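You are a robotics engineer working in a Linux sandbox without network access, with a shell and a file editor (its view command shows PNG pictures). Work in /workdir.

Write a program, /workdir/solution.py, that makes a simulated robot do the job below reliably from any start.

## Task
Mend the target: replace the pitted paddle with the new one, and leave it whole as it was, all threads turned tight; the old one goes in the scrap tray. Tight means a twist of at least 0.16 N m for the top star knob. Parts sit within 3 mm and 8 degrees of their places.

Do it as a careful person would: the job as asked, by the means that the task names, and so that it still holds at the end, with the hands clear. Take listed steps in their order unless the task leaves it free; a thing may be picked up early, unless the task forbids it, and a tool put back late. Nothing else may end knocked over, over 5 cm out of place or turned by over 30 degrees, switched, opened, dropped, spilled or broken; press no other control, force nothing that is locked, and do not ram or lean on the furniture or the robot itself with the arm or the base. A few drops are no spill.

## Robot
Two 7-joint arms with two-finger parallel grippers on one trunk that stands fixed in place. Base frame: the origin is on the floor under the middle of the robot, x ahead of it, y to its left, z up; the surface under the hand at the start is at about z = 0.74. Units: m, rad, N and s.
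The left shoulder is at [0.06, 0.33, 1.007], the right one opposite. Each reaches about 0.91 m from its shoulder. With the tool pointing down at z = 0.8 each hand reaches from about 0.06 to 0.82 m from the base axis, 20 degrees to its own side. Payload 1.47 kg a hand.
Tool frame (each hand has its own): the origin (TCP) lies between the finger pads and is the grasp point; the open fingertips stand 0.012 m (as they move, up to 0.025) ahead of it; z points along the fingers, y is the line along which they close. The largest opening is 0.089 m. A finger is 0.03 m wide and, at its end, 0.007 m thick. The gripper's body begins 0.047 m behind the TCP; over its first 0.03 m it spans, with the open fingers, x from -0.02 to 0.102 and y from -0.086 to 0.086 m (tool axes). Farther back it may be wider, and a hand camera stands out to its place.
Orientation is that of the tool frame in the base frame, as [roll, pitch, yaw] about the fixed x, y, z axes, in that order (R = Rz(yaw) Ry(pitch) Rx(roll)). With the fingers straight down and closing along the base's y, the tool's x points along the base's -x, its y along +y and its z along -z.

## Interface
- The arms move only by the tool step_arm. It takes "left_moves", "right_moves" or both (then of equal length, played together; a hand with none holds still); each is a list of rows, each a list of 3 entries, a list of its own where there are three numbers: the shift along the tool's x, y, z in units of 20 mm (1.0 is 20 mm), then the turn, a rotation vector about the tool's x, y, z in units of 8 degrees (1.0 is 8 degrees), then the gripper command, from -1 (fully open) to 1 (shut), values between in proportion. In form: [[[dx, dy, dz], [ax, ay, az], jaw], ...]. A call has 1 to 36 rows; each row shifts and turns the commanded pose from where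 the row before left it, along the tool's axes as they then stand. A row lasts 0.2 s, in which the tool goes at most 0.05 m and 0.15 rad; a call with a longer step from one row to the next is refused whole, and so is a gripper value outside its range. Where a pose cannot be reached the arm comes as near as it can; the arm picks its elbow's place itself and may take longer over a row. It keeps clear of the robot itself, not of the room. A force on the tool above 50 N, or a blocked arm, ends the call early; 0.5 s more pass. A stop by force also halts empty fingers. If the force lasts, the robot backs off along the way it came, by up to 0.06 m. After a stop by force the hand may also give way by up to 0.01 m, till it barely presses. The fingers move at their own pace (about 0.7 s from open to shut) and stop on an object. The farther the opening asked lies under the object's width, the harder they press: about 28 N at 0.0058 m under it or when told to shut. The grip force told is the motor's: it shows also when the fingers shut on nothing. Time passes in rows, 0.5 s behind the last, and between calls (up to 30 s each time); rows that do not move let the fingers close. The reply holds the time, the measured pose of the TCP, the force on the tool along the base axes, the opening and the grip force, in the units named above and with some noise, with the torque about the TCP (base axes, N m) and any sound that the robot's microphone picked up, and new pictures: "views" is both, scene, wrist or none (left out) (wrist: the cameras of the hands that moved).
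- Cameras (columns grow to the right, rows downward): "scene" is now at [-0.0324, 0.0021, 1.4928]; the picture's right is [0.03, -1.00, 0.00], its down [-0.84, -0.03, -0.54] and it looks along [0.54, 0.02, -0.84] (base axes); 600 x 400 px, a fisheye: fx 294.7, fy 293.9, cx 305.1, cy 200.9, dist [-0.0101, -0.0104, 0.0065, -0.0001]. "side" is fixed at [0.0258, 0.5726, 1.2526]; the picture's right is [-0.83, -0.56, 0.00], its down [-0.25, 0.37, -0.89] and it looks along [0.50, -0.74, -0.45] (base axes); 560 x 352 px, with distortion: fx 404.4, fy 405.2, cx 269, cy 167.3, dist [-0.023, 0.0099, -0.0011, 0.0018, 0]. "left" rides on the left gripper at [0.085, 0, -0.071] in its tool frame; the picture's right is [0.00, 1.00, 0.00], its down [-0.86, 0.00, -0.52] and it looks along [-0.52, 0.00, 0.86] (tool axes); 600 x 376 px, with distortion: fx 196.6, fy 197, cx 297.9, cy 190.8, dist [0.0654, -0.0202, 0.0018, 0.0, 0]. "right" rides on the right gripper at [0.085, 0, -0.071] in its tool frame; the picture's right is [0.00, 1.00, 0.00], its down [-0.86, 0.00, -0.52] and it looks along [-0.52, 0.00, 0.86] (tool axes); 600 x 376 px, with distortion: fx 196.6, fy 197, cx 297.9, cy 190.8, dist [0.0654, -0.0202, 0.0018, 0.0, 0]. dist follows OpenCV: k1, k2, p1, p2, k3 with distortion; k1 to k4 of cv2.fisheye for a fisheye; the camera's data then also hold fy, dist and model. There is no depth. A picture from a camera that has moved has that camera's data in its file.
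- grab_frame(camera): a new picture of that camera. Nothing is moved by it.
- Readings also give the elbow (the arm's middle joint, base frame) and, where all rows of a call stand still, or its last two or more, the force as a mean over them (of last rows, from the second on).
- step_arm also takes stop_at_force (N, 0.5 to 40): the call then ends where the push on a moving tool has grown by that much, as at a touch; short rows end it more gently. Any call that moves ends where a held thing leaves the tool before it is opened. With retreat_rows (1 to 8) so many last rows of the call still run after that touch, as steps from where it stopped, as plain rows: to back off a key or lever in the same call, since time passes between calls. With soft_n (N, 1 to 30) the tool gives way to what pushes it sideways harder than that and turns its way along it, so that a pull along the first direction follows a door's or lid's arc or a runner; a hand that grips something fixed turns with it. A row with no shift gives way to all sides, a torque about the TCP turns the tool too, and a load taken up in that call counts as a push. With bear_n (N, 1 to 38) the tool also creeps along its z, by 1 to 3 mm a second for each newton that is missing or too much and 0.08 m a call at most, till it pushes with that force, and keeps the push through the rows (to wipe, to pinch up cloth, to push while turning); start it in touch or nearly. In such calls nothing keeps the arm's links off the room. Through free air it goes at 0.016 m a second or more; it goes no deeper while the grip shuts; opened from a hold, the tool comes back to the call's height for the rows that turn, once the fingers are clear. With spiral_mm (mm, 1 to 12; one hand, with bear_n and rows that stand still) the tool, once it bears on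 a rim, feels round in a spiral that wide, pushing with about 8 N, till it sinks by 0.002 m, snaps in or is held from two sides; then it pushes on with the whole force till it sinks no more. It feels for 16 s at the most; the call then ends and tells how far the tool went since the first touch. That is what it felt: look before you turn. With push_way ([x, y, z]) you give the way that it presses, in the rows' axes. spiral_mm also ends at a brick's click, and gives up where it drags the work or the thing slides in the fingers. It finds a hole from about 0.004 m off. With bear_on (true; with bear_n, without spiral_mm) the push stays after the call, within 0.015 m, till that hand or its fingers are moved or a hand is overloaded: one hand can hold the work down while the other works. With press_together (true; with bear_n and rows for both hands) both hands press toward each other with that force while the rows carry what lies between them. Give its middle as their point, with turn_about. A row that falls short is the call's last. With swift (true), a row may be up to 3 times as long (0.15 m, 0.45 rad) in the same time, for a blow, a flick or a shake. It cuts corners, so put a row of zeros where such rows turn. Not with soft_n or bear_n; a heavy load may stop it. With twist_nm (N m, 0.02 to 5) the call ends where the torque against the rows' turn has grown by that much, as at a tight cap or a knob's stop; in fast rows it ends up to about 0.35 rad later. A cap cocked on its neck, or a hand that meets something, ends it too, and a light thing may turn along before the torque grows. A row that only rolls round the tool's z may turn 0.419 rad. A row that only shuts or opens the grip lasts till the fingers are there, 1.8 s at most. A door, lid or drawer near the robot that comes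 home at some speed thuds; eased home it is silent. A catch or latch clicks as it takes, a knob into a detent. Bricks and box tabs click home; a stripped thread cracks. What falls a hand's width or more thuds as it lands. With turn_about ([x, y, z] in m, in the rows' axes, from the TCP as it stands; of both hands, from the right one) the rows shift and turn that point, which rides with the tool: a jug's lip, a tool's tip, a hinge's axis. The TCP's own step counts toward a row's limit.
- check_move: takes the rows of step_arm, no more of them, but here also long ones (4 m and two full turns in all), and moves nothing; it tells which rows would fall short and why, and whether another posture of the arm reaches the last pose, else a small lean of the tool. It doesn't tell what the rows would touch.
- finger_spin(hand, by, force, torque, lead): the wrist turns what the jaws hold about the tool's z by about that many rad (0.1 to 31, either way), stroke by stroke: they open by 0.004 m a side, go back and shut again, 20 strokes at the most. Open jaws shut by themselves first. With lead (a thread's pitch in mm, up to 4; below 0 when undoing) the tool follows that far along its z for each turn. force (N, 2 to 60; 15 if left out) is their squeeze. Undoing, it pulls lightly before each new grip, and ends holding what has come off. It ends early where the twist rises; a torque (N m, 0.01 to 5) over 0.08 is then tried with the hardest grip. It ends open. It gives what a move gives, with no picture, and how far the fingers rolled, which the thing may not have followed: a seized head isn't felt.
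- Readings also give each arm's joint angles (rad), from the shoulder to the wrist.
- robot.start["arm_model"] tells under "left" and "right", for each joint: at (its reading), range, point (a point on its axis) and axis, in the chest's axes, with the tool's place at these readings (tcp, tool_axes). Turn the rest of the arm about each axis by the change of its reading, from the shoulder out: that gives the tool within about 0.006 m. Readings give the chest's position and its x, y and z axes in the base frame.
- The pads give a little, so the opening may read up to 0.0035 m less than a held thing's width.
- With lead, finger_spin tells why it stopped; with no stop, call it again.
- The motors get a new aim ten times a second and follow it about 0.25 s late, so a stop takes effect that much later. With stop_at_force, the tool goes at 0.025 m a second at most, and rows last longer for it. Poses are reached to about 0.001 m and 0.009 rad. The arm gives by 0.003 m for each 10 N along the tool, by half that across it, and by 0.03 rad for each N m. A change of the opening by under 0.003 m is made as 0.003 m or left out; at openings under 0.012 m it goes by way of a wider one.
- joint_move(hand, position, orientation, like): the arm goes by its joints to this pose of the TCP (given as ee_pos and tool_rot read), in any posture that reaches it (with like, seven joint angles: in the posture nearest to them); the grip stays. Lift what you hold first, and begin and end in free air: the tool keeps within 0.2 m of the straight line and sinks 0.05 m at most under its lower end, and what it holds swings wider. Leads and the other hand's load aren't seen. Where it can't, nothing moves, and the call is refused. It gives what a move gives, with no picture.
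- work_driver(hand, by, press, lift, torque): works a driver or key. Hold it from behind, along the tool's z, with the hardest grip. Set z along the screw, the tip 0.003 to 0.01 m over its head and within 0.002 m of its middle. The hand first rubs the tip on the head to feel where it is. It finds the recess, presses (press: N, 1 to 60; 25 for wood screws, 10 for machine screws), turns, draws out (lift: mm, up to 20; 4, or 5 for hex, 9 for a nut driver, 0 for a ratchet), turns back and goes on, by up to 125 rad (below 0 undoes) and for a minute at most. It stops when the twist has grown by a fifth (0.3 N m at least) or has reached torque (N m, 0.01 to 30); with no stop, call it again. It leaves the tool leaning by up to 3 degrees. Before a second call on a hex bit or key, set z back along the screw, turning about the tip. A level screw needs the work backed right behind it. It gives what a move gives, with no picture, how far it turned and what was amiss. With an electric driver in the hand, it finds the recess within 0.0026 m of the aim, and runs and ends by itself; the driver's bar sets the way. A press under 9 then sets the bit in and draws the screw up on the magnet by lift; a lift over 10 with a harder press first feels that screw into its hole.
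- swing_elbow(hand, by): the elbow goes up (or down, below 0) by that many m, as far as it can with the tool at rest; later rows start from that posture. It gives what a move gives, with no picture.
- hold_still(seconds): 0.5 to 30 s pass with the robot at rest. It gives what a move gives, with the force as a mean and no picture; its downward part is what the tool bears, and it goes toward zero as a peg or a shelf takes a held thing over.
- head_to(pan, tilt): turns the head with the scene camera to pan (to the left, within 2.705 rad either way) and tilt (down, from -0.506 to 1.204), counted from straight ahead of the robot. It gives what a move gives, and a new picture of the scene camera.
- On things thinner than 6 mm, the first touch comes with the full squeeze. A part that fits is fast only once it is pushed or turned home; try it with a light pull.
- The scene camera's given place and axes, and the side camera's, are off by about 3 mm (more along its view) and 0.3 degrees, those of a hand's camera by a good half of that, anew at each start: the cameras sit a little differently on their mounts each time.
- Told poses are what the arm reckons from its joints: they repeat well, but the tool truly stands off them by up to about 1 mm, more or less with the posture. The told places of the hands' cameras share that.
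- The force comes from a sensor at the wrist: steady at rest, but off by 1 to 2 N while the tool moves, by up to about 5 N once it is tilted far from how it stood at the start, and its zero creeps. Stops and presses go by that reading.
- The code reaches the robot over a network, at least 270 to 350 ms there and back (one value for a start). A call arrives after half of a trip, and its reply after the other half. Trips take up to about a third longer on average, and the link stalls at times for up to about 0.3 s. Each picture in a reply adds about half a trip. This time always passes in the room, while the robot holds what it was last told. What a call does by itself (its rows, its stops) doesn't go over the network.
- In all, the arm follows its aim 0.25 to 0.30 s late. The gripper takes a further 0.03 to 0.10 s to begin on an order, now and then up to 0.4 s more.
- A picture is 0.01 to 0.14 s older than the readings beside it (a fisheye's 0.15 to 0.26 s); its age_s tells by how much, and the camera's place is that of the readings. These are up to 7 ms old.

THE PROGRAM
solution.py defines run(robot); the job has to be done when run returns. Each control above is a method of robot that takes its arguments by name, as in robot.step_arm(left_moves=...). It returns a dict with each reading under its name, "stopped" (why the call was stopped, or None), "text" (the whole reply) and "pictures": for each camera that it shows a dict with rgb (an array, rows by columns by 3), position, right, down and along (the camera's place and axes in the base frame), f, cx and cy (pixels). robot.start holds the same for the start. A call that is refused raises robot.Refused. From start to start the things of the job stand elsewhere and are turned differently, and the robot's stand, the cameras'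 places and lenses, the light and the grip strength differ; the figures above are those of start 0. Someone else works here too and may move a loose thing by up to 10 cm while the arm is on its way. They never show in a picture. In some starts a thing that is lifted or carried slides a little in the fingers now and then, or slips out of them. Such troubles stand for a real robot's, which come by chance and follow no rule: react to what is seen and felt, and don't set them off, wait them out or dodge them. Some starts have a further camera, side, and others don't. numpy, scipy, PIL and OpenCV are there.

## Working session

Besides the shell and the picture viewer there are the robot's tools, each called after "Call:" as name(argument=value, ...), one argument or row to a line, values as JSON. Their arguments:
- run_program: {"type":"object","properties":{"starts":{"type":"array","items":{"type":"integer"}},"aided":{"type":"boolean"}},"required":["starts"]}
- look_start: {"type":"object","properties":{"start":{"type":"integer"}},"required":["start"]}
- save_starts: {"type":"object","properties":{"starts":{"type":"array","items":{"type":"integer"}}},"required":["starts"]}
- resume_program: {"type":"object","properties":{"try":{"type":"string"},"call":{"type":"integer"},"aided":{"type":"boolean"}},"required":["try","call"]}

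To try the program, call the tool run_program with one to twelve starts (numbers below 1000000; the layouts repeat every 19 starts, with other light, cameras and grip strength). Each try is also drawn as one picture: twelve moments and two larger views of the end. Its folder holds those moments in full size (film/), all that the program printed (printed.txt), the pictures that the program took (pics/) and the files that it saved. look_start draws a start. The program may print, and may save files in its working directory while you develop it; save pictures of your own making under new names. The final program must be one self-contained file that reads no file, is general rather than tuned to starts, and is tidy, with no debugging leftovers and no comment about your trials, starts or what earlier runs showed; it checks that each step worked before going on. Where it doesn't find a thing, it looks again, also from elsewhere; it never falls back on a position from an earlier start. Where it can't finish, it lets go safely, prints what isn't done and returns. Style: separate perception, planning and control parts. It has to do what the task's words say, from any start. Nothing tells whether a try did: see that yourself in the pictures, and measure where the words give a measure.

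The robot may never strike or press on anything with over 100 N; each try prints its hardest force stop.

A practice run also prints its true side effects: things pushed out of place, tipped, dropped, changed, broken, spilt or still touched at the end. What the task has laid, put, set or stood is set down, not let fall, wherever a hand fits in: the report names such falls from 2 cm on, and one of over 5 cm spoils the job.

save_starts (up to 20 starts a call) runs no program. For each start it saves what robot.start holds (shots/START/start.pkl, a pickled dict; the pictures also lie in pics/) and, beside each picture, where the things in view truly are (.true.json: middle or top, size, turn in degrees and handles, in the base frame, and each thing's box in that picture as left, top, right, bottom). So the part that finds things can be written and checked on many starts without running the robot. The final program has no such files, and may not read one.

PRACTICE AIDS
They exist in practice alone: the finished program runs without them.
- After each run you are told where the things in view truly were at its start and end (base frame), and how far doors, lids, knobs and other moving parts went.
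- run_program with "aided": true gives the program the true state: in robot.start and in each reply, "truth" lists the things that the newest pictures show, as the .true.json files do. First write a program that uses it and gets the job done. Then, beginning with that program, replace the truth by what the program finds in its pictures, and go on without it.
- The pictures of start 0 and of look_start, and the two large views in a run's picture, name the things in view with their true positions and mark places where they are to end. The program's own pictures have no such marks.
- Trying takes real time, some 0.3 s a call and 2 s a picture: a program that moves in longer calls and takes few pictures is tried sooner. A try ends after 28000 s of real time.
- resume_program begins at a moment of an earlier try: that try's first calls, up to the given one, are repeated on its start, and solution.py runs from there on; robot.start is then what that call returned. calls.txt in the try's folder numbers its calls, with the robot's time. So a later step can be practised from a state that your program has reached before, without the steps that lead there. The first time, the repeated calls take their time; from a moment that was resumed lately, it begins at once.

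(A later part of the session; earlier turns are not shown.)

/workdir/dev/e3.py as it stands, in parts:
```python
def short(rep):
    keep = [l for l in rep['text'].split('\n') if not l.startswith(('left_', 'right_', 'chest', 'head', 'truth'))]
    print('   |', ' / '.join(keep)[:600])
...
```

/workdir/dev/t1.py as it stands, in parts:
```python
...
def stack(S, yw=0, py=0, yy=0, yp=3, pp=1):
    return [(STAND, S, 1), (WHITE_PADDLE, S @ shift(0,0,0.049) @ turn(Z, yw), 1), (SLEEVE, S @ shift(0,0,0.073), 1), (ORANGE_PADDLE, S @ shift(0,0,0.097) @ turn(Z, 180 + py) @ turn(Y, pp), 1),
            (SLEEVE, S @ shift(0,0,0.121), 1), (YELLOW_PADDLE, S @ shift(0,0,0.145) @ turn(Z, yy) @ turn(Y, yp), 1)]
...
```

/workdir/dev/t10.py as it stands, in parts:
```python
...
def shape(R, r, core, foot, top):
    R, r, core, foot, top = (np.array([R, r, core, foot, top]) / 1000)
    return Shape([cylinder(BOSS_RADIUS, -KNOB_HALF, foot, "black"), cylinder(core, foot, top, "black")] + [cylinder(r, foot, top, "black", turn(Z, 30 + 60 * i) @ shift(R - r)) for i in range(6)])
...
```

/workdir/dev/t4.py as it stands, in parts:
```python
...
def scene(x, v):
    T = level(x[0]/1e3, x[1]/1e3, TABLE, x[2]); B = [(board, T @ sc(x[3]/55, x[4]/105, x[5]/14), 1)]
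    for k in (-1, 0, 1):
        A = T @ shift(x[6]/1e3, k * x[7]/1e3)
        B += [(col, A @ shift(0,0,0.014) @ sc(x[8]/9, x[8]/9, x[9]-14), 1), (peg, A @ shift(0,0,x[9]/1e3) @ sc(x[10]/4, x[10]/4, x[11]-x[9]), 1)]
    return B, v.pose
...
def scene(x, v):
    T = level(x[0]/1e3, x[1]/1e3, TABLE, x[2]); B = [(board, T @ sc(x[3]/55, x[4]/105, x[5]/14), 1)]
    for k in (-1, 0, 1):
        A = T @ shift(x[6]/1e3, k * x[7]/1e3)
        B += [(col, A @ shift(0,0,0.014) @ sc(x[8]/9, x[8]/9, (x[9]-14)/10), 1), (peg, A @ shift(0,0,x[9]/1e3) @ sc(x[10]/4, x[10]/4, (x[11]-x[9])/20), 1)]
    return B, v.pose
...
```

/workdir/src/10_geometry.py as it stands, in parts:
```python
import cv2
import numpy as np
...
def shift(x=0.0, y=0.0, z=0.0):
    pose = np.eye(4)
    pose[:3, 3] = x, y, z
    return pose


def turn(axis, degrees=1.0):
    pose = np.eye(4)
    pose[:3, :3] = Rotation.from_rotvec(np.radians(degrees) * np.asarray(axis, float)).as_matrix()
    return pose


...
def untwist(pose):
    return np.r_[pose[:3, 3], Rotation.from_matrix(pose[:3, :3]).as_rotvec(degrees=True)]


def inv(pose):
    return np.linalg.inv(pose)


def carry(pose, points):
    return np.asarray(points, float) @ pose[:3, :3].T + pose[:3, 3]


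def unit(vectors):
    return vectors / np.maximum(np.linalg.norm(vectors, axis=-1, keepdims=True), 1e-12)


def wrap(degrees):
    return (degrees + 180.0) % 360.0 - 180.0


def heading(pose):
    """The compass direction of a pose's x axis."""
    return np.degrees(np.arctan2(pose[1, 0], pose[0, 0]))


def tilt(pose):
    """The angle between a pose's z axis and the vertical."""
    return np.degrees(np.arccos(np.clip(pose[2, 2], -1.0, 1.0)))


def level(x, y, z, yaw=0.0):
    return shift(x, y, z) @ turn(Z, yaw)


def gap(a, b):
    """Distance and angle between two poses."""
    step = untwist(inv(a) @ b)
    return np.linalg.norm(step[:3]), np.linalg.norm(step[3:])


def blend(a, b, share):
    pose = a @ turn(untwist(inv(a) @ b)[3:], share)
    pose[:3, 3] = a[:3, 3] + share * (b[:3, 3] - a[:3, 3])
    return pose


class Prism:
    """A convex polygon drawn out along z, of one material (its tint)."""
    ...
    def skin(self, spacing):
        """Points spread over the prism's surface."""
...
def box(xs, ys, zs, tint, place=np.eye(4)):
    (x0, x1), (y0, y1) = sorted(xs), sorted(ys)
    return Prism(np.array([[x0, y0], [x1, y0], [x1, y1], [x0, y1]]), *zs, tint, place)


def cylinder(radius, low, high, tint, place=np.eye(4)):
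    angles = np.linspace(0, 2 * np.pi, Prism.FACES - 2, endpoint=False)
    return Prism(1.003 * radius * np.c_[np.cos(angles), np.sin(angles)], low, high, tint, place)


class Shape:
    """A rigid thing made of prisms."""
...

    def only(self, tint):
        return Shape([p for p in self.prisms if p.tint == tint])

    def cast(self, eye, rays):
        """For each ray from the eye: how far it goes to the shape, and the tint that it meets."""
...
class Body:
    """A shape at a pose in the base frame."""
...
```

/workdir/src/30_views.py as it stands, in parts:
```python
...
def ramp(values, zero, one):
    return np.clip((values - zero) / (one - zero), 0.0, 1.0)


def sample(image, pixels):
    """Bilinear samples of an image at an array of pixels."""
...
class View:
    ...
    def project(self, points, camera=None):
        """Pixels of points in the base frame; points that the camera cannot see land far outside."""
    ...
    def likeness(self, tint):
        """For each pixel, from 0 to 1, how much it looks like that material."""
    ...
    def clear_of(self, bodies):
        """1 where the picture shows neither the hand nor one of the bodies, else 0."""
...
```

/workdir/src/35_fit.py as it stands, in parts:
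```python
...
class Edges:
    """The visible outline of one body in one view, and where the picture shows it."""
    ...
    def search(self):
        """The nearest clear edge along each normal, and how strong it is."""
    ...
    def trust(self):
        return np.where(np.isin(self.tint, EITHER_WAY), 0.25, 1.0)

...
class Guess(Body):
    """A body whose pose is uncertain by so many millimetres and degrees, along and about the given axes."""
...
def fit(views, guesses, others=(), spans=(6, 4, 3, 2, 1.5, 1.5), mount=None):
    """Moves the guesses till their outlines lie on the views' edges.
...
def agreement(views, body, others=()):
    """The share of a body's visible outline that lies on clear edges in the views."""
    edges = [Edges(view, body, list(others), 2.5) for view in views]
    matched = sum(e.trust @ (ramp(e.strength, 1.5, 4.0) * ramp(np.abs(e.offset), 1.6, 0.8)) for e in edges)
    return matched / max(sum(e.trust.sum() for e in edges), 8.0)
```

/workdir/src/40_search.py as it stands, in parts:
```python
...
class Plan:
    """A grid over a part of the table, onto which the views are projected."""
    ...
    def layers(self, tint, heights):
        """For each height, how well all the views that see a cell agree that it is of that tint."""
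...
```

```bash
cd /workdir; cat > src/20_models.py <<'E'


# ============================================================================
# Models: the sizes of the things and of the hand
# ============================================================================

TABLE = 0.74
HUB_RADIUS, HUB_HALF, BORE_RADIUS = 0.010, 0.013, 0.005
DISC_AT, DISC_RADIUS, PLATE_HALF, ARM_HALF = 0.068, 0.0222, 0.0015, 0.006
SLEEVE_RADIUS, SLEEVE_HALF = 0.009, 0.011
KNOB_RADIUS, KNOB_HALF, BOSS_RADIUS = 0.0168, 0.014, 0.009
POST_TOP, THREAD_PITCH, THREAD_LEAD_IN = 0.172, 0.00125, 0.004
TRAY_HALF, TRAY_RIM, TRAY_FLOOR = (0.080, 0.095), 0.030, 0.004

OPEN, PALM = 0.0888, 0.047
DOWN = turn(Y, 180)


def both(size):
    return -size, size


def tube(radius, half, tint):
    return [cylinder(radius, *both(half), tint), cylinder(BORE_RADIUS, *both(half + 0.00005), "bore")]


class Kind:
    """A sort of thing: its shape, the coloured mark to look for, the ways it can lie, and the turn that repeats it.

    A part that goes on the post has its origin in the middle of its bore, which runs along z. It is 2 * half long
    and girth wide where it is gripped."""

    def __init__(self, prisms, mark, rests, period=360, half=0.0, girth=0.0, reversible=False):
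        self.shape, self.mark = Shape(prisms), Shape(mark)
        self.rests = [shift(z=TABLE) @ rest for rest in rests]
        self.period, self.half, self.girth, self.reversible = period, half, girth, reversible


def paddle_kind(tint):
    blade = [box((HUB_RADIUS - 0.001, DISC_AT - DISC_RADIUS + 0.002), both(PLATE_HALF), both(ARM_HALF), tint),
             cylinder(DISC_RADIUS, *both(PLATE_HALF), tint, shift(DISC_AT) @ turn(X, 90))]
    rests = shift(z=0.014) @ turn(Y, -7), shift(z=HUB_RADIUS) @ turn(Y, 3) @ turn(X, 90)
    return Kind(tube(HUB_RADIUS, HUB_HALF, "steel") + blade, blade,
                [shift(z=raised) @ rest for raised in (0, 0.012) for rest in rests], 360, HUB_HALF, 2 * HUB_RADIUS, True)


def sleeve_kind():
    prisms = tube(SLEEVE_RADIUS, SLEEVE_HALF, "brass")
    rests = shift(z=SLEEVE_HALF), shift(z=SLEEVE_RADIUS) @ turn(Y, 90)
    return Kind(prisms, prisms[:1], rests, 180, SLEEVE_HALF, 2 * SLEEVE_RADIUS, True)


def knob_kind():
    top = KNOB_HALF - 0.0012
    prisms = [cylinder(BOSS_RADIUS, -KNOB_HALF, 0, "black"), cylinder(0.0142, 0, top, "black")]
    prisms += [cylinder(0.005, 0, top, "black", turn(Z, 30 + 60 * i) @ shift(KNOB_RADIUS - 0.005)) for i in range(6)]
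    rests = shift(z=KNOB_HALF), shift(z=KNOB_HALF) @ turn(Y, 180), shift(z=0.016) @ turn(Y, 90)
    return Kind(prisms, prisms, rests, 360, KNOB_HALF, 2 * KNOB_RADIUS)


def stand_kind():
    base = box(both(0.075), both(0.060), (0, 0.010), "black")
    return Kind([base, cylinder(0.009, 0.010, 0.036, "black"), cylinder(0.004, 0.036, POST_TOP, "steel")],
                [base], [np.eye(4)])


def block_kind():
    plate = box(both(0.055), both(0.105), (0, 0.014), "wood")
    pegs = [cylinder(radius, 0.014, top, "wood", shift(-0.035, y))
            for y in (-0.075, 0.0, 0.075) for radius, top in ((0.009, 0.025), (0.0045, 0.050))]
    return Kind([plate] + pegs, [plate], [np.eye(4)], 180)


def tray_kind():
    x, y = TRAY_HALF
    walls = [box((side * (x - 0.003), side * x), both(y), (0, TRAY_RIM), "red") for side in (-1, 1)]
    walls += [box(both(x), (side * (y - 0.003), side * y), (0, TRAY_RIM), "red") for side in (-1, 1)]
    return Kind(walls + [box(both(x), both(y), (0, TRAY_FLOOR), "red")],
                [box(both(x), both(y), (0, TRAY_RIM), "red")], [np.eye(4)], 180)


KINDS = {"stand": stand_kind(), "block": block_kind(), "tray": tray_kind(), "knob": knob_kind(),
         "white paddle": paddle_kind("white"), "yellow paddle": paddle_kind("yellow"),
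         "pitted paddle": paddle_kind("orange"), "new paddle": paddle_kind("orange"),
         "lower sleeve": sleeve_kind(), "upper sleeve": sleeve_kind()}

# Where each part sits on the stand, from the bottom up.
SEATS = {"white paddle": shift(z=0.049), "lower sleeve": shift(z=0.073), "pitted paddle": level(0, 0, 0.097, 180),
         "upper sleeve": shift(z=0.121), "yellow paddle": shift(z=0.145), "knob": shift(z=0.174)}


def is_paddle(name):
    return name.endswith("paddle")


def tip_reach(width):
    """How far the fingertips stand ahead of the tool's origin; they swing on a parallel linkage."""
    return np.sqrt(0.055 ** 2 - (width / 2 - 0.009) ** 2) - 0.0297


@functools.lru_cache(maxsize=None)
def hand_shape(width):
    """The two fingers, then the palm, the wrist and the camera's bracket, drawn out backwards."""
    tip, half = tip_reach(width), width / 2
    finger = np.array([[half, tip], [half, tip - 0.075], [half + 0.042, tip - 0.075], [half + 0.007, tip]])
    upright = turn(Z, 90) @ turn(X, 90)
    return Shape([Prism(finger, *both(0.015), "hand", turn(Z, side) @ upright) for side in (0, 180)] + [
        box(both(0.021), both(half + 0.042), (-0.2, -PALM), "hand"),
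        cylinder(0.045, -0.2, -0.077, "hand"),
        box((0.03, 0.103), both(0.035), (-0.2, -PALM), "hand")])


@functools.lru_cache(maxsize=None)
def hand_skin(width):
    prisms = hand_shape(width).prisms
    return np.vstack([p.skin(0.004) for p in prisms[:2]] + [p.skin(0.012) for p in prisms[2:]])
E
sed -i 's/^import cv2$/import functools\nimport itertools\n\nimport cv2/' src/10_geometry.py
python3 - <<'E'
s = open('/workdir/src/10_geometry.py').read()
s = s.replace('''
    def only(self, tint):
        return Shape([p for p in self.prisms if p.tint == tint])
''', '')
open('/workdir/src/10_geometry.py', 'w').write(s)
s = open('/workdir/src/35_fit.py').read()
s = s.replace('''    """The share of a body's visible outline that lies on clear edges in the views."""
    edges = [Edges(view, body, list(others), 2.5) for view in views]
    matched = sum(e.trust @ (ramp(e.strength, 1.5, 4.0) * ramp(np.abs(e.offset), 1.6, 0.8)) for e in edges)
    return matched / max(sum(e.trust.sum() for e in edges), 8.0)
''', '''    """The share of a body's visible outline that lies on clear edges in the views, and how long that outline is."""
    edges = [Edges(view, body, list(others), 2.5) for view in views]
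    matched = sum(e.trust @ (ramp(e.strength, 1.5, 4.0) * ramp(np.abs(e.offset), 1.8, 0.9)) for e in edges)
    length = sum(e.trust.sum() for e in edges)
    return matched / max(length, 8.0), length
''')
open('/workdir/src/35_fit.py', 'w').write(s)
E
cat > src/45_scene.py <<'E'


# ============================================================================
# Perception: what is believed about the scene
# ============================================================================

FURNITURE = ("stand", "block", "tray")
BELIEVED = 0.55


class Scene:
    """Where the things are, which parts are on the post, and where the table is bare."""

    def __init__(self):
        self.things, self.stack = {}, []
        self.seats = dict(SEATS)
        self.mount = np.eye(4)
        self.plan, self.bare = None, None

    def pose(self, name):
        return self.things[name].pose

    def besides(self, *names):
        return [body for name, body in self.things.items() if name not in names]

    def seat(self, name):
        return self.pose("stand") @ self.seats[name]

    def post(self, height):
        """The point on the post's axis at a height over the table."""
        return carry(self.pose("stand"), (0, 0, height))

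    def put(self, name, pose):
        """Records a thing's pose; what is on the post goes with the stand."""
        if name == "stand":
            for part in self.stack:
                held = inv(self.pose(name)) @ self.pose(part) if name in self.things else self.seats[part]
                self.things[part] = Body(KINDS[part].shape, pose @ held)
        elif name not in FURNITURE:
            if KINDS[name].reversible and tilt(pose) > 90:
                pose = pose @ turn(X, 180)
            local = carry(inv(self.pose("stand")), pose[:3, 3])
            self.stack = [part for part in self.stack if part != name]
            if np.hypot(*local[:2]) < 0.005 and 0.04 < local[2] < POST_TOP + KNOB_HALF and tilt(pose) < 15:
                self.stack.append(name)
        self.things[name] = Body(KINDS[name].shape, pose)

    def around(self, name, pose):
        """The other things, as they would stand if this one were at that pose."""
        if name != "stand":
            return self.besides(name)
        return self.besides(name, *self.stack) + [
            Body(KINDS[part].shape, pose @ inv(self.pose(name)) @ self.pose(part)) for part in self.stack]

    def refine(self, name, pose, views, reach=1.0):
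        """A pose fitted to the views from a first guess, and how well it agrees with them."""
        if name in FURNITURE:
            spread = (4 * reach, 4 * reach, 0.2, 0.05, 0.05, 4 * reach)
        else:
            spread = np.array([3, 3, 2, 3, 3, 5]) * reach
        spans = (8, 6, 4, 3, 2, 1.5, 1.5) if reach > 1 else (4, 3, 2, 1.5, 1.5)
        results = []
        for phase in (0, 20, 40) if name == "knob" else (0,):
            guess = Guess(KINDS[name].shape, pose @ turn(Z, phase), spread)
            fit(views, [guess], self.around(name, pose), spans)
            results.append((guess.pose, agreement(views, guess, self.around(name, guess.pose))[0]))
        return max(results, key=lambda result: result[1])

    def confirm(self, name, views):
        """Whether the views show a thing near where it is believed to be; if so, its pose is brought up to date."""
        for reach in (1.0, 2.5):
            pose, share = self.refine(name, self.pose(name), views, reach)
            if share > BELIEVED + 0.05 * (reach > 1):
                self.put(name, pose)
                return True
        return False

    def has_left(self, name, view):
        """Whether a view shows clearly that a thing is no longer where it was."""
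        _, length = agreement([view], self.things[name], self.besides(name))
        return length > 60 and self.refine(name, self.pose(name), [view])[1] < 0.45

    def candidates(self, name, views, area=WORK_AREA):
        """Poses at which the views' colours suggest the thing to be."""
        kind, riders = KINDS[name], self.stack if name == "stand" else []
        marks = [Body(kind.mark, np.eye(4))]
        marks += [Body(KINDS[part].mark, self.seats[part]) for part in riders if KINDS[part].mark.tints[0] in HUES]
        known = self.besides(name, "block", "tray", *riders)
        return Plan(views, known, area).search(marks, kind.rests, kind.period, 5)

    def choose(self, name, poses, views):
        """Takes the pose that fits the views best, if it fits well."""
        if name == "block":
            poses = [pose @ turn(Z, half_turn) for pose in poses for half_turn in (0, 180)]
        pose, share = max((self.refine(name, pose, views, 2.5) for pose in poses),
                          key=lambda result: result[1], default=(None, 0.0))
        if share > BELIEVED:
            self.put(name, pose)
        return share > BELIEVED

    def calibrate(self, views):
        """Fits the stand and its parts together with the camera's place on the hand, from views all round them."""
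        stand = Guess(KINDS["stand"].shape, self.pose("stand"), (5, 5, 0.3, 0.05, 0.05, 3))
        parts = {name: Guess(KINDS[name].shape, self.pose(name), (4, 4, 1, 1, 2, 4)) for name in self.stack}
        mount = Guess(None, self.mount, (1.5, 1.5, 2, 0.2, 0.2, 0.2))
        fit(views, [stand, *parts.values()], self.besides("stand", *parts), (8, 6, 4, 3, 2, 1.5, 1.5), mount)
        if agreement(views, stand, parts.values())[0] < 0.8:
            return False
        self.mount = mount.pose
        self.put("stand", stand.pose)
        for name, part in parts.items():
            self.put(name, part.pose)
        return True

    def grip_on(self, name, view, tool, grip):
        """A held part's pose in the tool's frame, fitted from how it lay there before; None if it isn't seen there."""
        results = []
        for pitch, sunk in ((0, 0), (0, 0.004), (10, 0), (-10, 0), (20, 0.003), (-20, 0.003)):
            start = tool @ shift(*grip[:3, 3] + sunk * Z) @ turn(Y, pitch) @ shift(*-grip[:3, 3]) @ grip
            for phase in (0, 20, 40) if name == "knob" else (0,):
                guess = Guess(KINDS[name].shape, start @ turn(Z, phase), (2, 0.6, 3, 0.5, 3, 3), tool)
                fit([view], [guess], self.besides(name), (5, 4, 3, 2, 1.5, 1.5))
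                share = agreement([view], guess, self.besides(name))[0]
                results.append((share - 0.003 * abs(pitch) - 10 * sunk, inv(tool) @ guess.pose))
            share, best = max(results, key=lambda result: result[0])
            if share > 0.75:
                break
        return best if share > 0.45 else None

    def map_table(self, views):
        self.plan = Plan(views, self.besides("block", "tray"))
        self.bare = self.plan.layers("table", [TABLE])[TABLE] > 0.45

    def mark_clutter(self, view, held):
        """Strikes from the bare table what one more view shows to be covered."""
        pixels = view.project(np.dstack([self.plan.grid, np.full(self.bare.shape, TABLE)]))
        covered = view.clear_of(self.besides("block", "tray") + [held]) * (1 - view.likeness("table"))
        self.bare &= ~ndimage.binary_opening(sample(covered, pixels) > 0.7, iterations=2)
E
cat > src/50_planning.py <<'E'


# ============================================================================
# Planning: grasps, and places to put things
# ============================================================================

SHOULDER = np.array([0.06, -0.33])
REACH = 0.70
TRAVEL = TABLE + POST_TOP + 0.073


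def pointing_down(place, yaw):
    return level(*place, yaw) @ DOWN


def bearing(place):
    """The compass direction of a place from the right shoulder."""
    return np.degrees(np.arctan2(*(np.asarray(place)[:2] - SHOULDER)[::-1]))


def tool_yaw(tool):
    return heading(tool @ turn(Z, 90)) - 90


def wrist_yaw(tool):
    """The tool's yaw, counted so that it lies within the turn that the right wrist can make at that place."""
    middle = bearing(tool[:3, 3]) - 175
    return middle + wrap(tool_yaw(tool) - middle)


def within_reach(place):
    """The nearest place that the right hand reaches with ease."""
    out = np.asarray(place[:2]) - SHOULDER
    return np.r_[SHOULDER + unit(out) * np.clip(np.linalg.norm(out), 0.22, REACH - 0.04), place[2]]


def clearance(tool, opening, obstacles):
    """The least distance of the hand from the table and the obstacles."""
    points = carry(tool, hand_skin(round(opening, 3)))
    return min([points[:, 2].min() - TABLE] + [body.distance(points).min() for body in obstacles])


def clutter_under(scene, tool, opening):
    """How much of the hand would come low over things that have no model, from 0 to 1."""
    points = carry(tool, hand_skin(round(opening, 3)))
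    points = points[points[:, 2] < TABLE + 0.11]
    unknown = ~scene.bare[scene.plan.cells(points)]
    for body in scene.things.values():
        unknown &= body.distance(points * (1, 1, 0) + (0, 0, TABLE + 0.005)) > 0.015
    weights = np.where(points[:, 2] < TABLE + 0.022, 10.0, 1.0)
    return unknown @ weights / max(weights.sum(), 1.0)


class Grasp:
    """The tool's pose in a part's frame, the part's width there, and the opening with which to come."""

    def __init__(self, local, girth, opening, cost):
        self.local, self.girth, self.opening, self.cost = local, girth, opening, cost


def grasp_family(frame, half, girth, turns, offsets):
    """Grasps from the top of a frame in the part: at several turns, offsets along the pads, depths and openings."""
    depths = ((half + 0.003, 0), (half - 0.001, 1), (0.0078, 2.5), (0.005, 5))
    for (yaw, cost), offset, (depth, shallow), (spare, tight) in itertools.product(
            turns, offsets, depths, ((0.018, 0), (0.009, 1.5))):
        local = frame @ turn(Z, yaw) @ shift(offset, 0, half - depth + tip_reach(girth)) @ DOWN
        yield Grasp(local, girth, girth + spare, cost + 300 * abs(offset) + shallow + tight)


def grasps_for(name, pose, on_post):
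    kind = KINDS[name]
    offsets = (0.0,) if on_post or name == "knob" else (0.0, -0.004, 0.004, -0.008, 0.008)
    if not is_paddle(name):
        return grasp_family(np.eye(4), kind.half, kind.girth, [(yaw, 0) for yaw in range(0, 360, 15)], offsets)
    if tilt(pose) < 45:
        askew = (0,) if on_post else (0, -10, 10, -20, 20)
        turns = [(side + yaw, cost + 0.08 * abs(yaw)) for side, cost in ((180, 0), (0, 2)) for yaw in askew]
        return grasp_family(np.eye(4), kind.half, kind.girth, turns, offsets)
    frame = turn(X, -90 if pose[2, 1] > 0 else 90)
    return grasp_family(frame, HUB_RADIUS, 2 * HUB_HALF, [(180, 0), (0, 1)], offsets)


def grip_frame(scene, name):
    """A part's pose as grasps take it: on the post it is upright on the axis, and a round part stands level."""
    pose = scene.pose(name)
    if name in scene.stack:
        return level(*scene.post(pose[2, 3] - TABLE), heading(pose))
    if not is_paddle(name) and tilt(pose) < 20:
        return level(*pose[:3, 3], heading(pose))
    return pose


def choose_grasp(scene, name, yaw):
    """The best grasp that the hand has room for, or None; yaw is the hand's turn so far."""
    pose, obstacles = grip_frame(scene, name), scene.besides(name)
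    grasps = list(grasps_for(name, pose, name in scene.stack))
    for grasp in grasps:
        grasp.cost += abs(wrist_yaw(pose @ grasp.local) - yaw) / 400
    best, least = None, np.inf
    for grasp in sorted(grasps, key=lambda g: g.cost):
        if grasp.cost >= least:
            break
        tool = pose @ grasp.local
        room = clearance(tool, grasp.opening, obstacles)
        cost = grasp.cost + 1500 * max(0.0035 - room, 0) + 20 * clutter_under(scene, tool, grasp.opening)
        if room > 0.0008 and cost < least:
            best, least = grasp, cost
    return best


def footprint(scene, bodies):
    """The cells of the table that lie under the bodies."""
    covered = np.zeros(scene.bare.shape, np.uint8)
    for body in bodies:
        cells = np.column_stack(scene.plan.cells(carry(body.pose, body.shape.corners))[::-1])
        cv2.fillConvexPoly(covered, cv2.convexHull(cells.astype(np.int32)), 1)
    return covered > 0


def elbow_room(scene, name):
    """For each cell of the table, the distance to the nearest thing other than the named one."""
    return ndimage.distance_transform_edt(scene.bare & ~footprint(scene, scene.besides(name))) * scene.plan.cell


def room_at(scene, name, pose, room):
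    """The free distance round a part that is set down at a pose."""
    spots = [(x, 0, 0) for x in ((0, DISC_AT / 2, DISC_AT + 0.01) if is_paddle(name) else (0,))]
    return room[scene.plan.cells(carry(pose, spots))].min()


def choose_spot(scene, name, grip, opening, yaw):
    """A free place near the stand to set a held part down upright: the part's pose there, or None."""
    room, kind = elbow_room(scene, name), KINDS[name]
    places = scene.plan.grid[::3, ::3].reshape(-1, 2)
    out = np.linalg.norm(places - SHOULDER, axis=1)
    free = room[scene.plan.cells(places)]
    cost = (np.linalg.norm(places - scene.post(0)[:2], axis=1) - 6 * np.minimum(free, 0.05)
            + 0.7 * np.maximum(places[:, 0] - scene.post(0)[0], 0))
    usable = (free > 0.024) & (out > 0.24) & (out < REACH - 0.03)
    options = []
    for index in np.flatnonzero(usable):
        for turned in range(0, 360, 30):
            pose = level(*places[index], TABLE + (DISC_RADIUS if is_paddle(name) else kind.half), turned)
            free_all = room_at(scene, name, pose, room)
            if free_all > 0.024:
                extra = 6 * (min(free[index], 0.05) - min(free_all, 0.05))
                options.append((cost[index] + extra + abs(wrist_yaw(pose @ inv(grip)) - yaw) / 3000, pose))
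    for _, pose in sorted(options, key=lambda option: option[0])[:600]:
        tool = pose @ inv(grip)
        lifted = shift(z=0.02) @ tool
        if clearance(lifted, opening, scene.besides(name)) > 0.018 and clutter_under(scene, tool, opening) < 0.15:
            return pose
    return None
E
cat > src/60_control.py <<'E'


# ============================================================================
# Control: one arm
# ============================================================================

class Setback(Exception):
    """A step went wrong in a way that another attempt may mend."""


class Arm:
    """Moves one hand. The aim is the pose last commanded, from which the next rows start."""

    STRIDE, SWING, ROLL = 0.045, 8.2, 23.5

    def __init__(self, robot, side):
        self.robot, self.side = robot, side
        self.read(robot.start)
        self.aim, self.opening = self.pose, OPEN

    def read(self, reply):
        self.pose = shift(*reply[self.side + "_ee_pos"])
        self.pose[:3, :3] = Rotation.from_euler("xyz", reply[self.side + "_tool_rot"]).as_matrix()
        self.width = reply[self.side + "_grip_width"]
        self.twist = reply[self.side + "_ft_torque"][2]
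        self.wrist = np.degrees(reply[self.side + "_joint angles"][6])
        self.stopped = reply.get("stopped") or ""

    @property
    def place(self):
        return self.pose[:3, 3]

    @property
    def body(self):
        return Body(hand_shape(round(self.width, 3)), self.pose)

    @property
    def yaw(self):
        """The right tool's yaw, counted through the turn that its wrist has made."""
        rough = bearing(self.place) - 175 - self.wrist
        return rough + wrap(tool_yaw(self.aim) - rough)

    def follow(self, poses, openings=None, **options):
        """Goes through the poses, one row each; tells whether the arm stopped short."""
        openings = openings or [self.opening] * len(poses)
        for first in range(0, len(poses), 36):
            start, rows = self.aim, []
            for pose, self.opening in zip(poses[first:first + 36], openings[first:]):
                step = np.round(untwist(inv(self.aim) @ pose) / ([0.02] * 3 + [8] * 3), 6)
                rows.append([step[:3].tolist(), step[3:].tolist(), float(np.clip(1 - 2 * self.opening / OPEN, -1, 1))])
                self.aim = pose
            self.read(self.robot.step_arm(**{self.side + "_moves": rows}, **options))
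            if "row's line" in self.stopped:
                way = self.aim[:3, 3] - start[:3, 3]
                self.aim = blend(start, self.aim, (self.place - start[:3, 3]) @ way / max(way @ way, 1e-12))
            elif self.stopped or "spiral_mm" in options:
                self.aim = self.pose
            elif "bear_n" in options:
                self.aim = shift(z=self.place[2] - self.aim[2, 3] - 0.0003 * options["bear_n"]) @ self.aim
            if "left the tool" in self.stopped:
                raise Setback("the part slipped out of the fingers")
            if self.stopped:
                return True
        return False

    def line(self, start, end, stride=STRIDE):
        distance, angle = gap(start, end)
        count = max(int(np.ceil(max(distance / stride, angle / self.SWING))), 1)
        return [blend(start, end, (i + 1) / count) for i in range(count)]

    def run(self, poses, openings=None):
        if self.follow(poses, openings) or gap(self.pose, poses[-1])[0] > 0.006 or gap(self.pose, poses[-1])[1] > 3:
            self.aim = self.pose
            raise Setback(f"the {self.side} arm did not get where it was sent")

    def move(self, target, stride=STRIDE):
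        self.run(self.line(self.aim, target, stride))

    def travel(self, target, opening=None):
        """Rises above everything, then crosses to the target, turning the way that the wrist allows."""
        start = shift(z=max(TRAVEL - self.aim[2, 3], 0)) @ self.aim
        poses = self.line(self.aim, start) + [start] if gap(start, self.aim)[0] > 0.003 else []
        rising = len(poses)
        first, last = self.yaw, wrist_yaw(target)
        leans = [pose @ inv(pose) @ shift(*pose[:3, 3]) @ turn(Z, -yaw) @ shift(*-pose[:3, 3]) @ pose
                 for pose, yaw in ((start, first), (target, last))]
        distance, angle = gap(*leans)
        count = max(int(np.ceil(max(distance / self.STRIDE, (angle + abs(last - first)) / self.SWING))), 1)
        for share in np.arange(1, count + 1) / count:
            lean = blend(*leans, share)
            poses.append(spun(lean, lean[:3, 3], first + share * (last - first)))
        self.run(poses, [self.opening] * rising + [self.opening if opening is None else opening] * count)

    def feel(self, target, force, stride=0.005):
        """Goes slowly toward the target; tells whether it met something on the way."""
        return self.follow(self.line(self.aim, target, stride), stop_at_force=force)

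    def trim(self):
        """Takes the measured place for the aimed one, so that the next move makes up the difference."""
        self.aim = shift(*self.place - self.aim[:3, 3]) @ self.aim

    def grip(self, opening):
        self.follow([self.aim], [opening])

    def holds(self, girth):
        return girth - 0.005 < self.width < girth + 0.004

    def seek_hole(self, force):
        """Bears down, feels round for the way on, and pushes as far as it goes."""
        self.follow([self.aim] * 5, bear_n=force, spiral_mm=4, push_way=(self.aim[:3, :3].T @ -Z).tolist())

    def arc(self, start, axis, degrees, step, lead=0.0):
        """Poses that turn about an upright axis, sinking by lead in each clockwise turn."""
        count = max(int(np.ceil(abs(degrees) / step)), 1)
        return [shift(z=lead * angle / 360) @ spun(start, axis, angle) for angle in np.linspace(0, degrees, count + 1)[1:]]

    def reposture(self, target, like):
        """Goes by the joints, in the posture nearest to the given one."""
        orientation = Rotation.from_matrix(target[:3, :3]).as_euler("xyz")
        self.read(self.robot.joint_move(hand=self.side, position=target[:3, 3].tolist(),
                                        orientation=orientation.tolist(), like=like))
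        self.aim = target if gap(self.pose, target)[0] < 0.003 else self.pose

    def picture(self):
        return self.robot.grab_frame(camera=self.side)["pictures"][self.side]
E
python3 - <<'E'
s = open('/workdir/src/10_geometry.py').read()
s = s.replace('''def gap(a, b):''', '''def spun(pose, about, degrees):
    """A pose turned about the upright axis through a point."""
    return level(*about, degrees) @ shift(*-np.asarray(about)) @ pose


def gap(a, b):''')
open('/workdir/src/10_geometry.py', 'w').write(s)
s = open('/workdir/src/60_control.py').read()
s = s.replace('''        leans = [pose @ inv(pose) @ shift(*pose[:3, 3]) @ turn(Z, -yaw) @ shift(*-pose[:3, 3]) @ pose
                 for pose, yaw in ((start, first), (target, last))]
''', '''        leans = spun(start, start[:3, 3], -first), spun(target, target[:3, 3], -last)
''')
open('/workdir/src/60_control.py', 'w').write(s)
E
```

```text
(no output)
```

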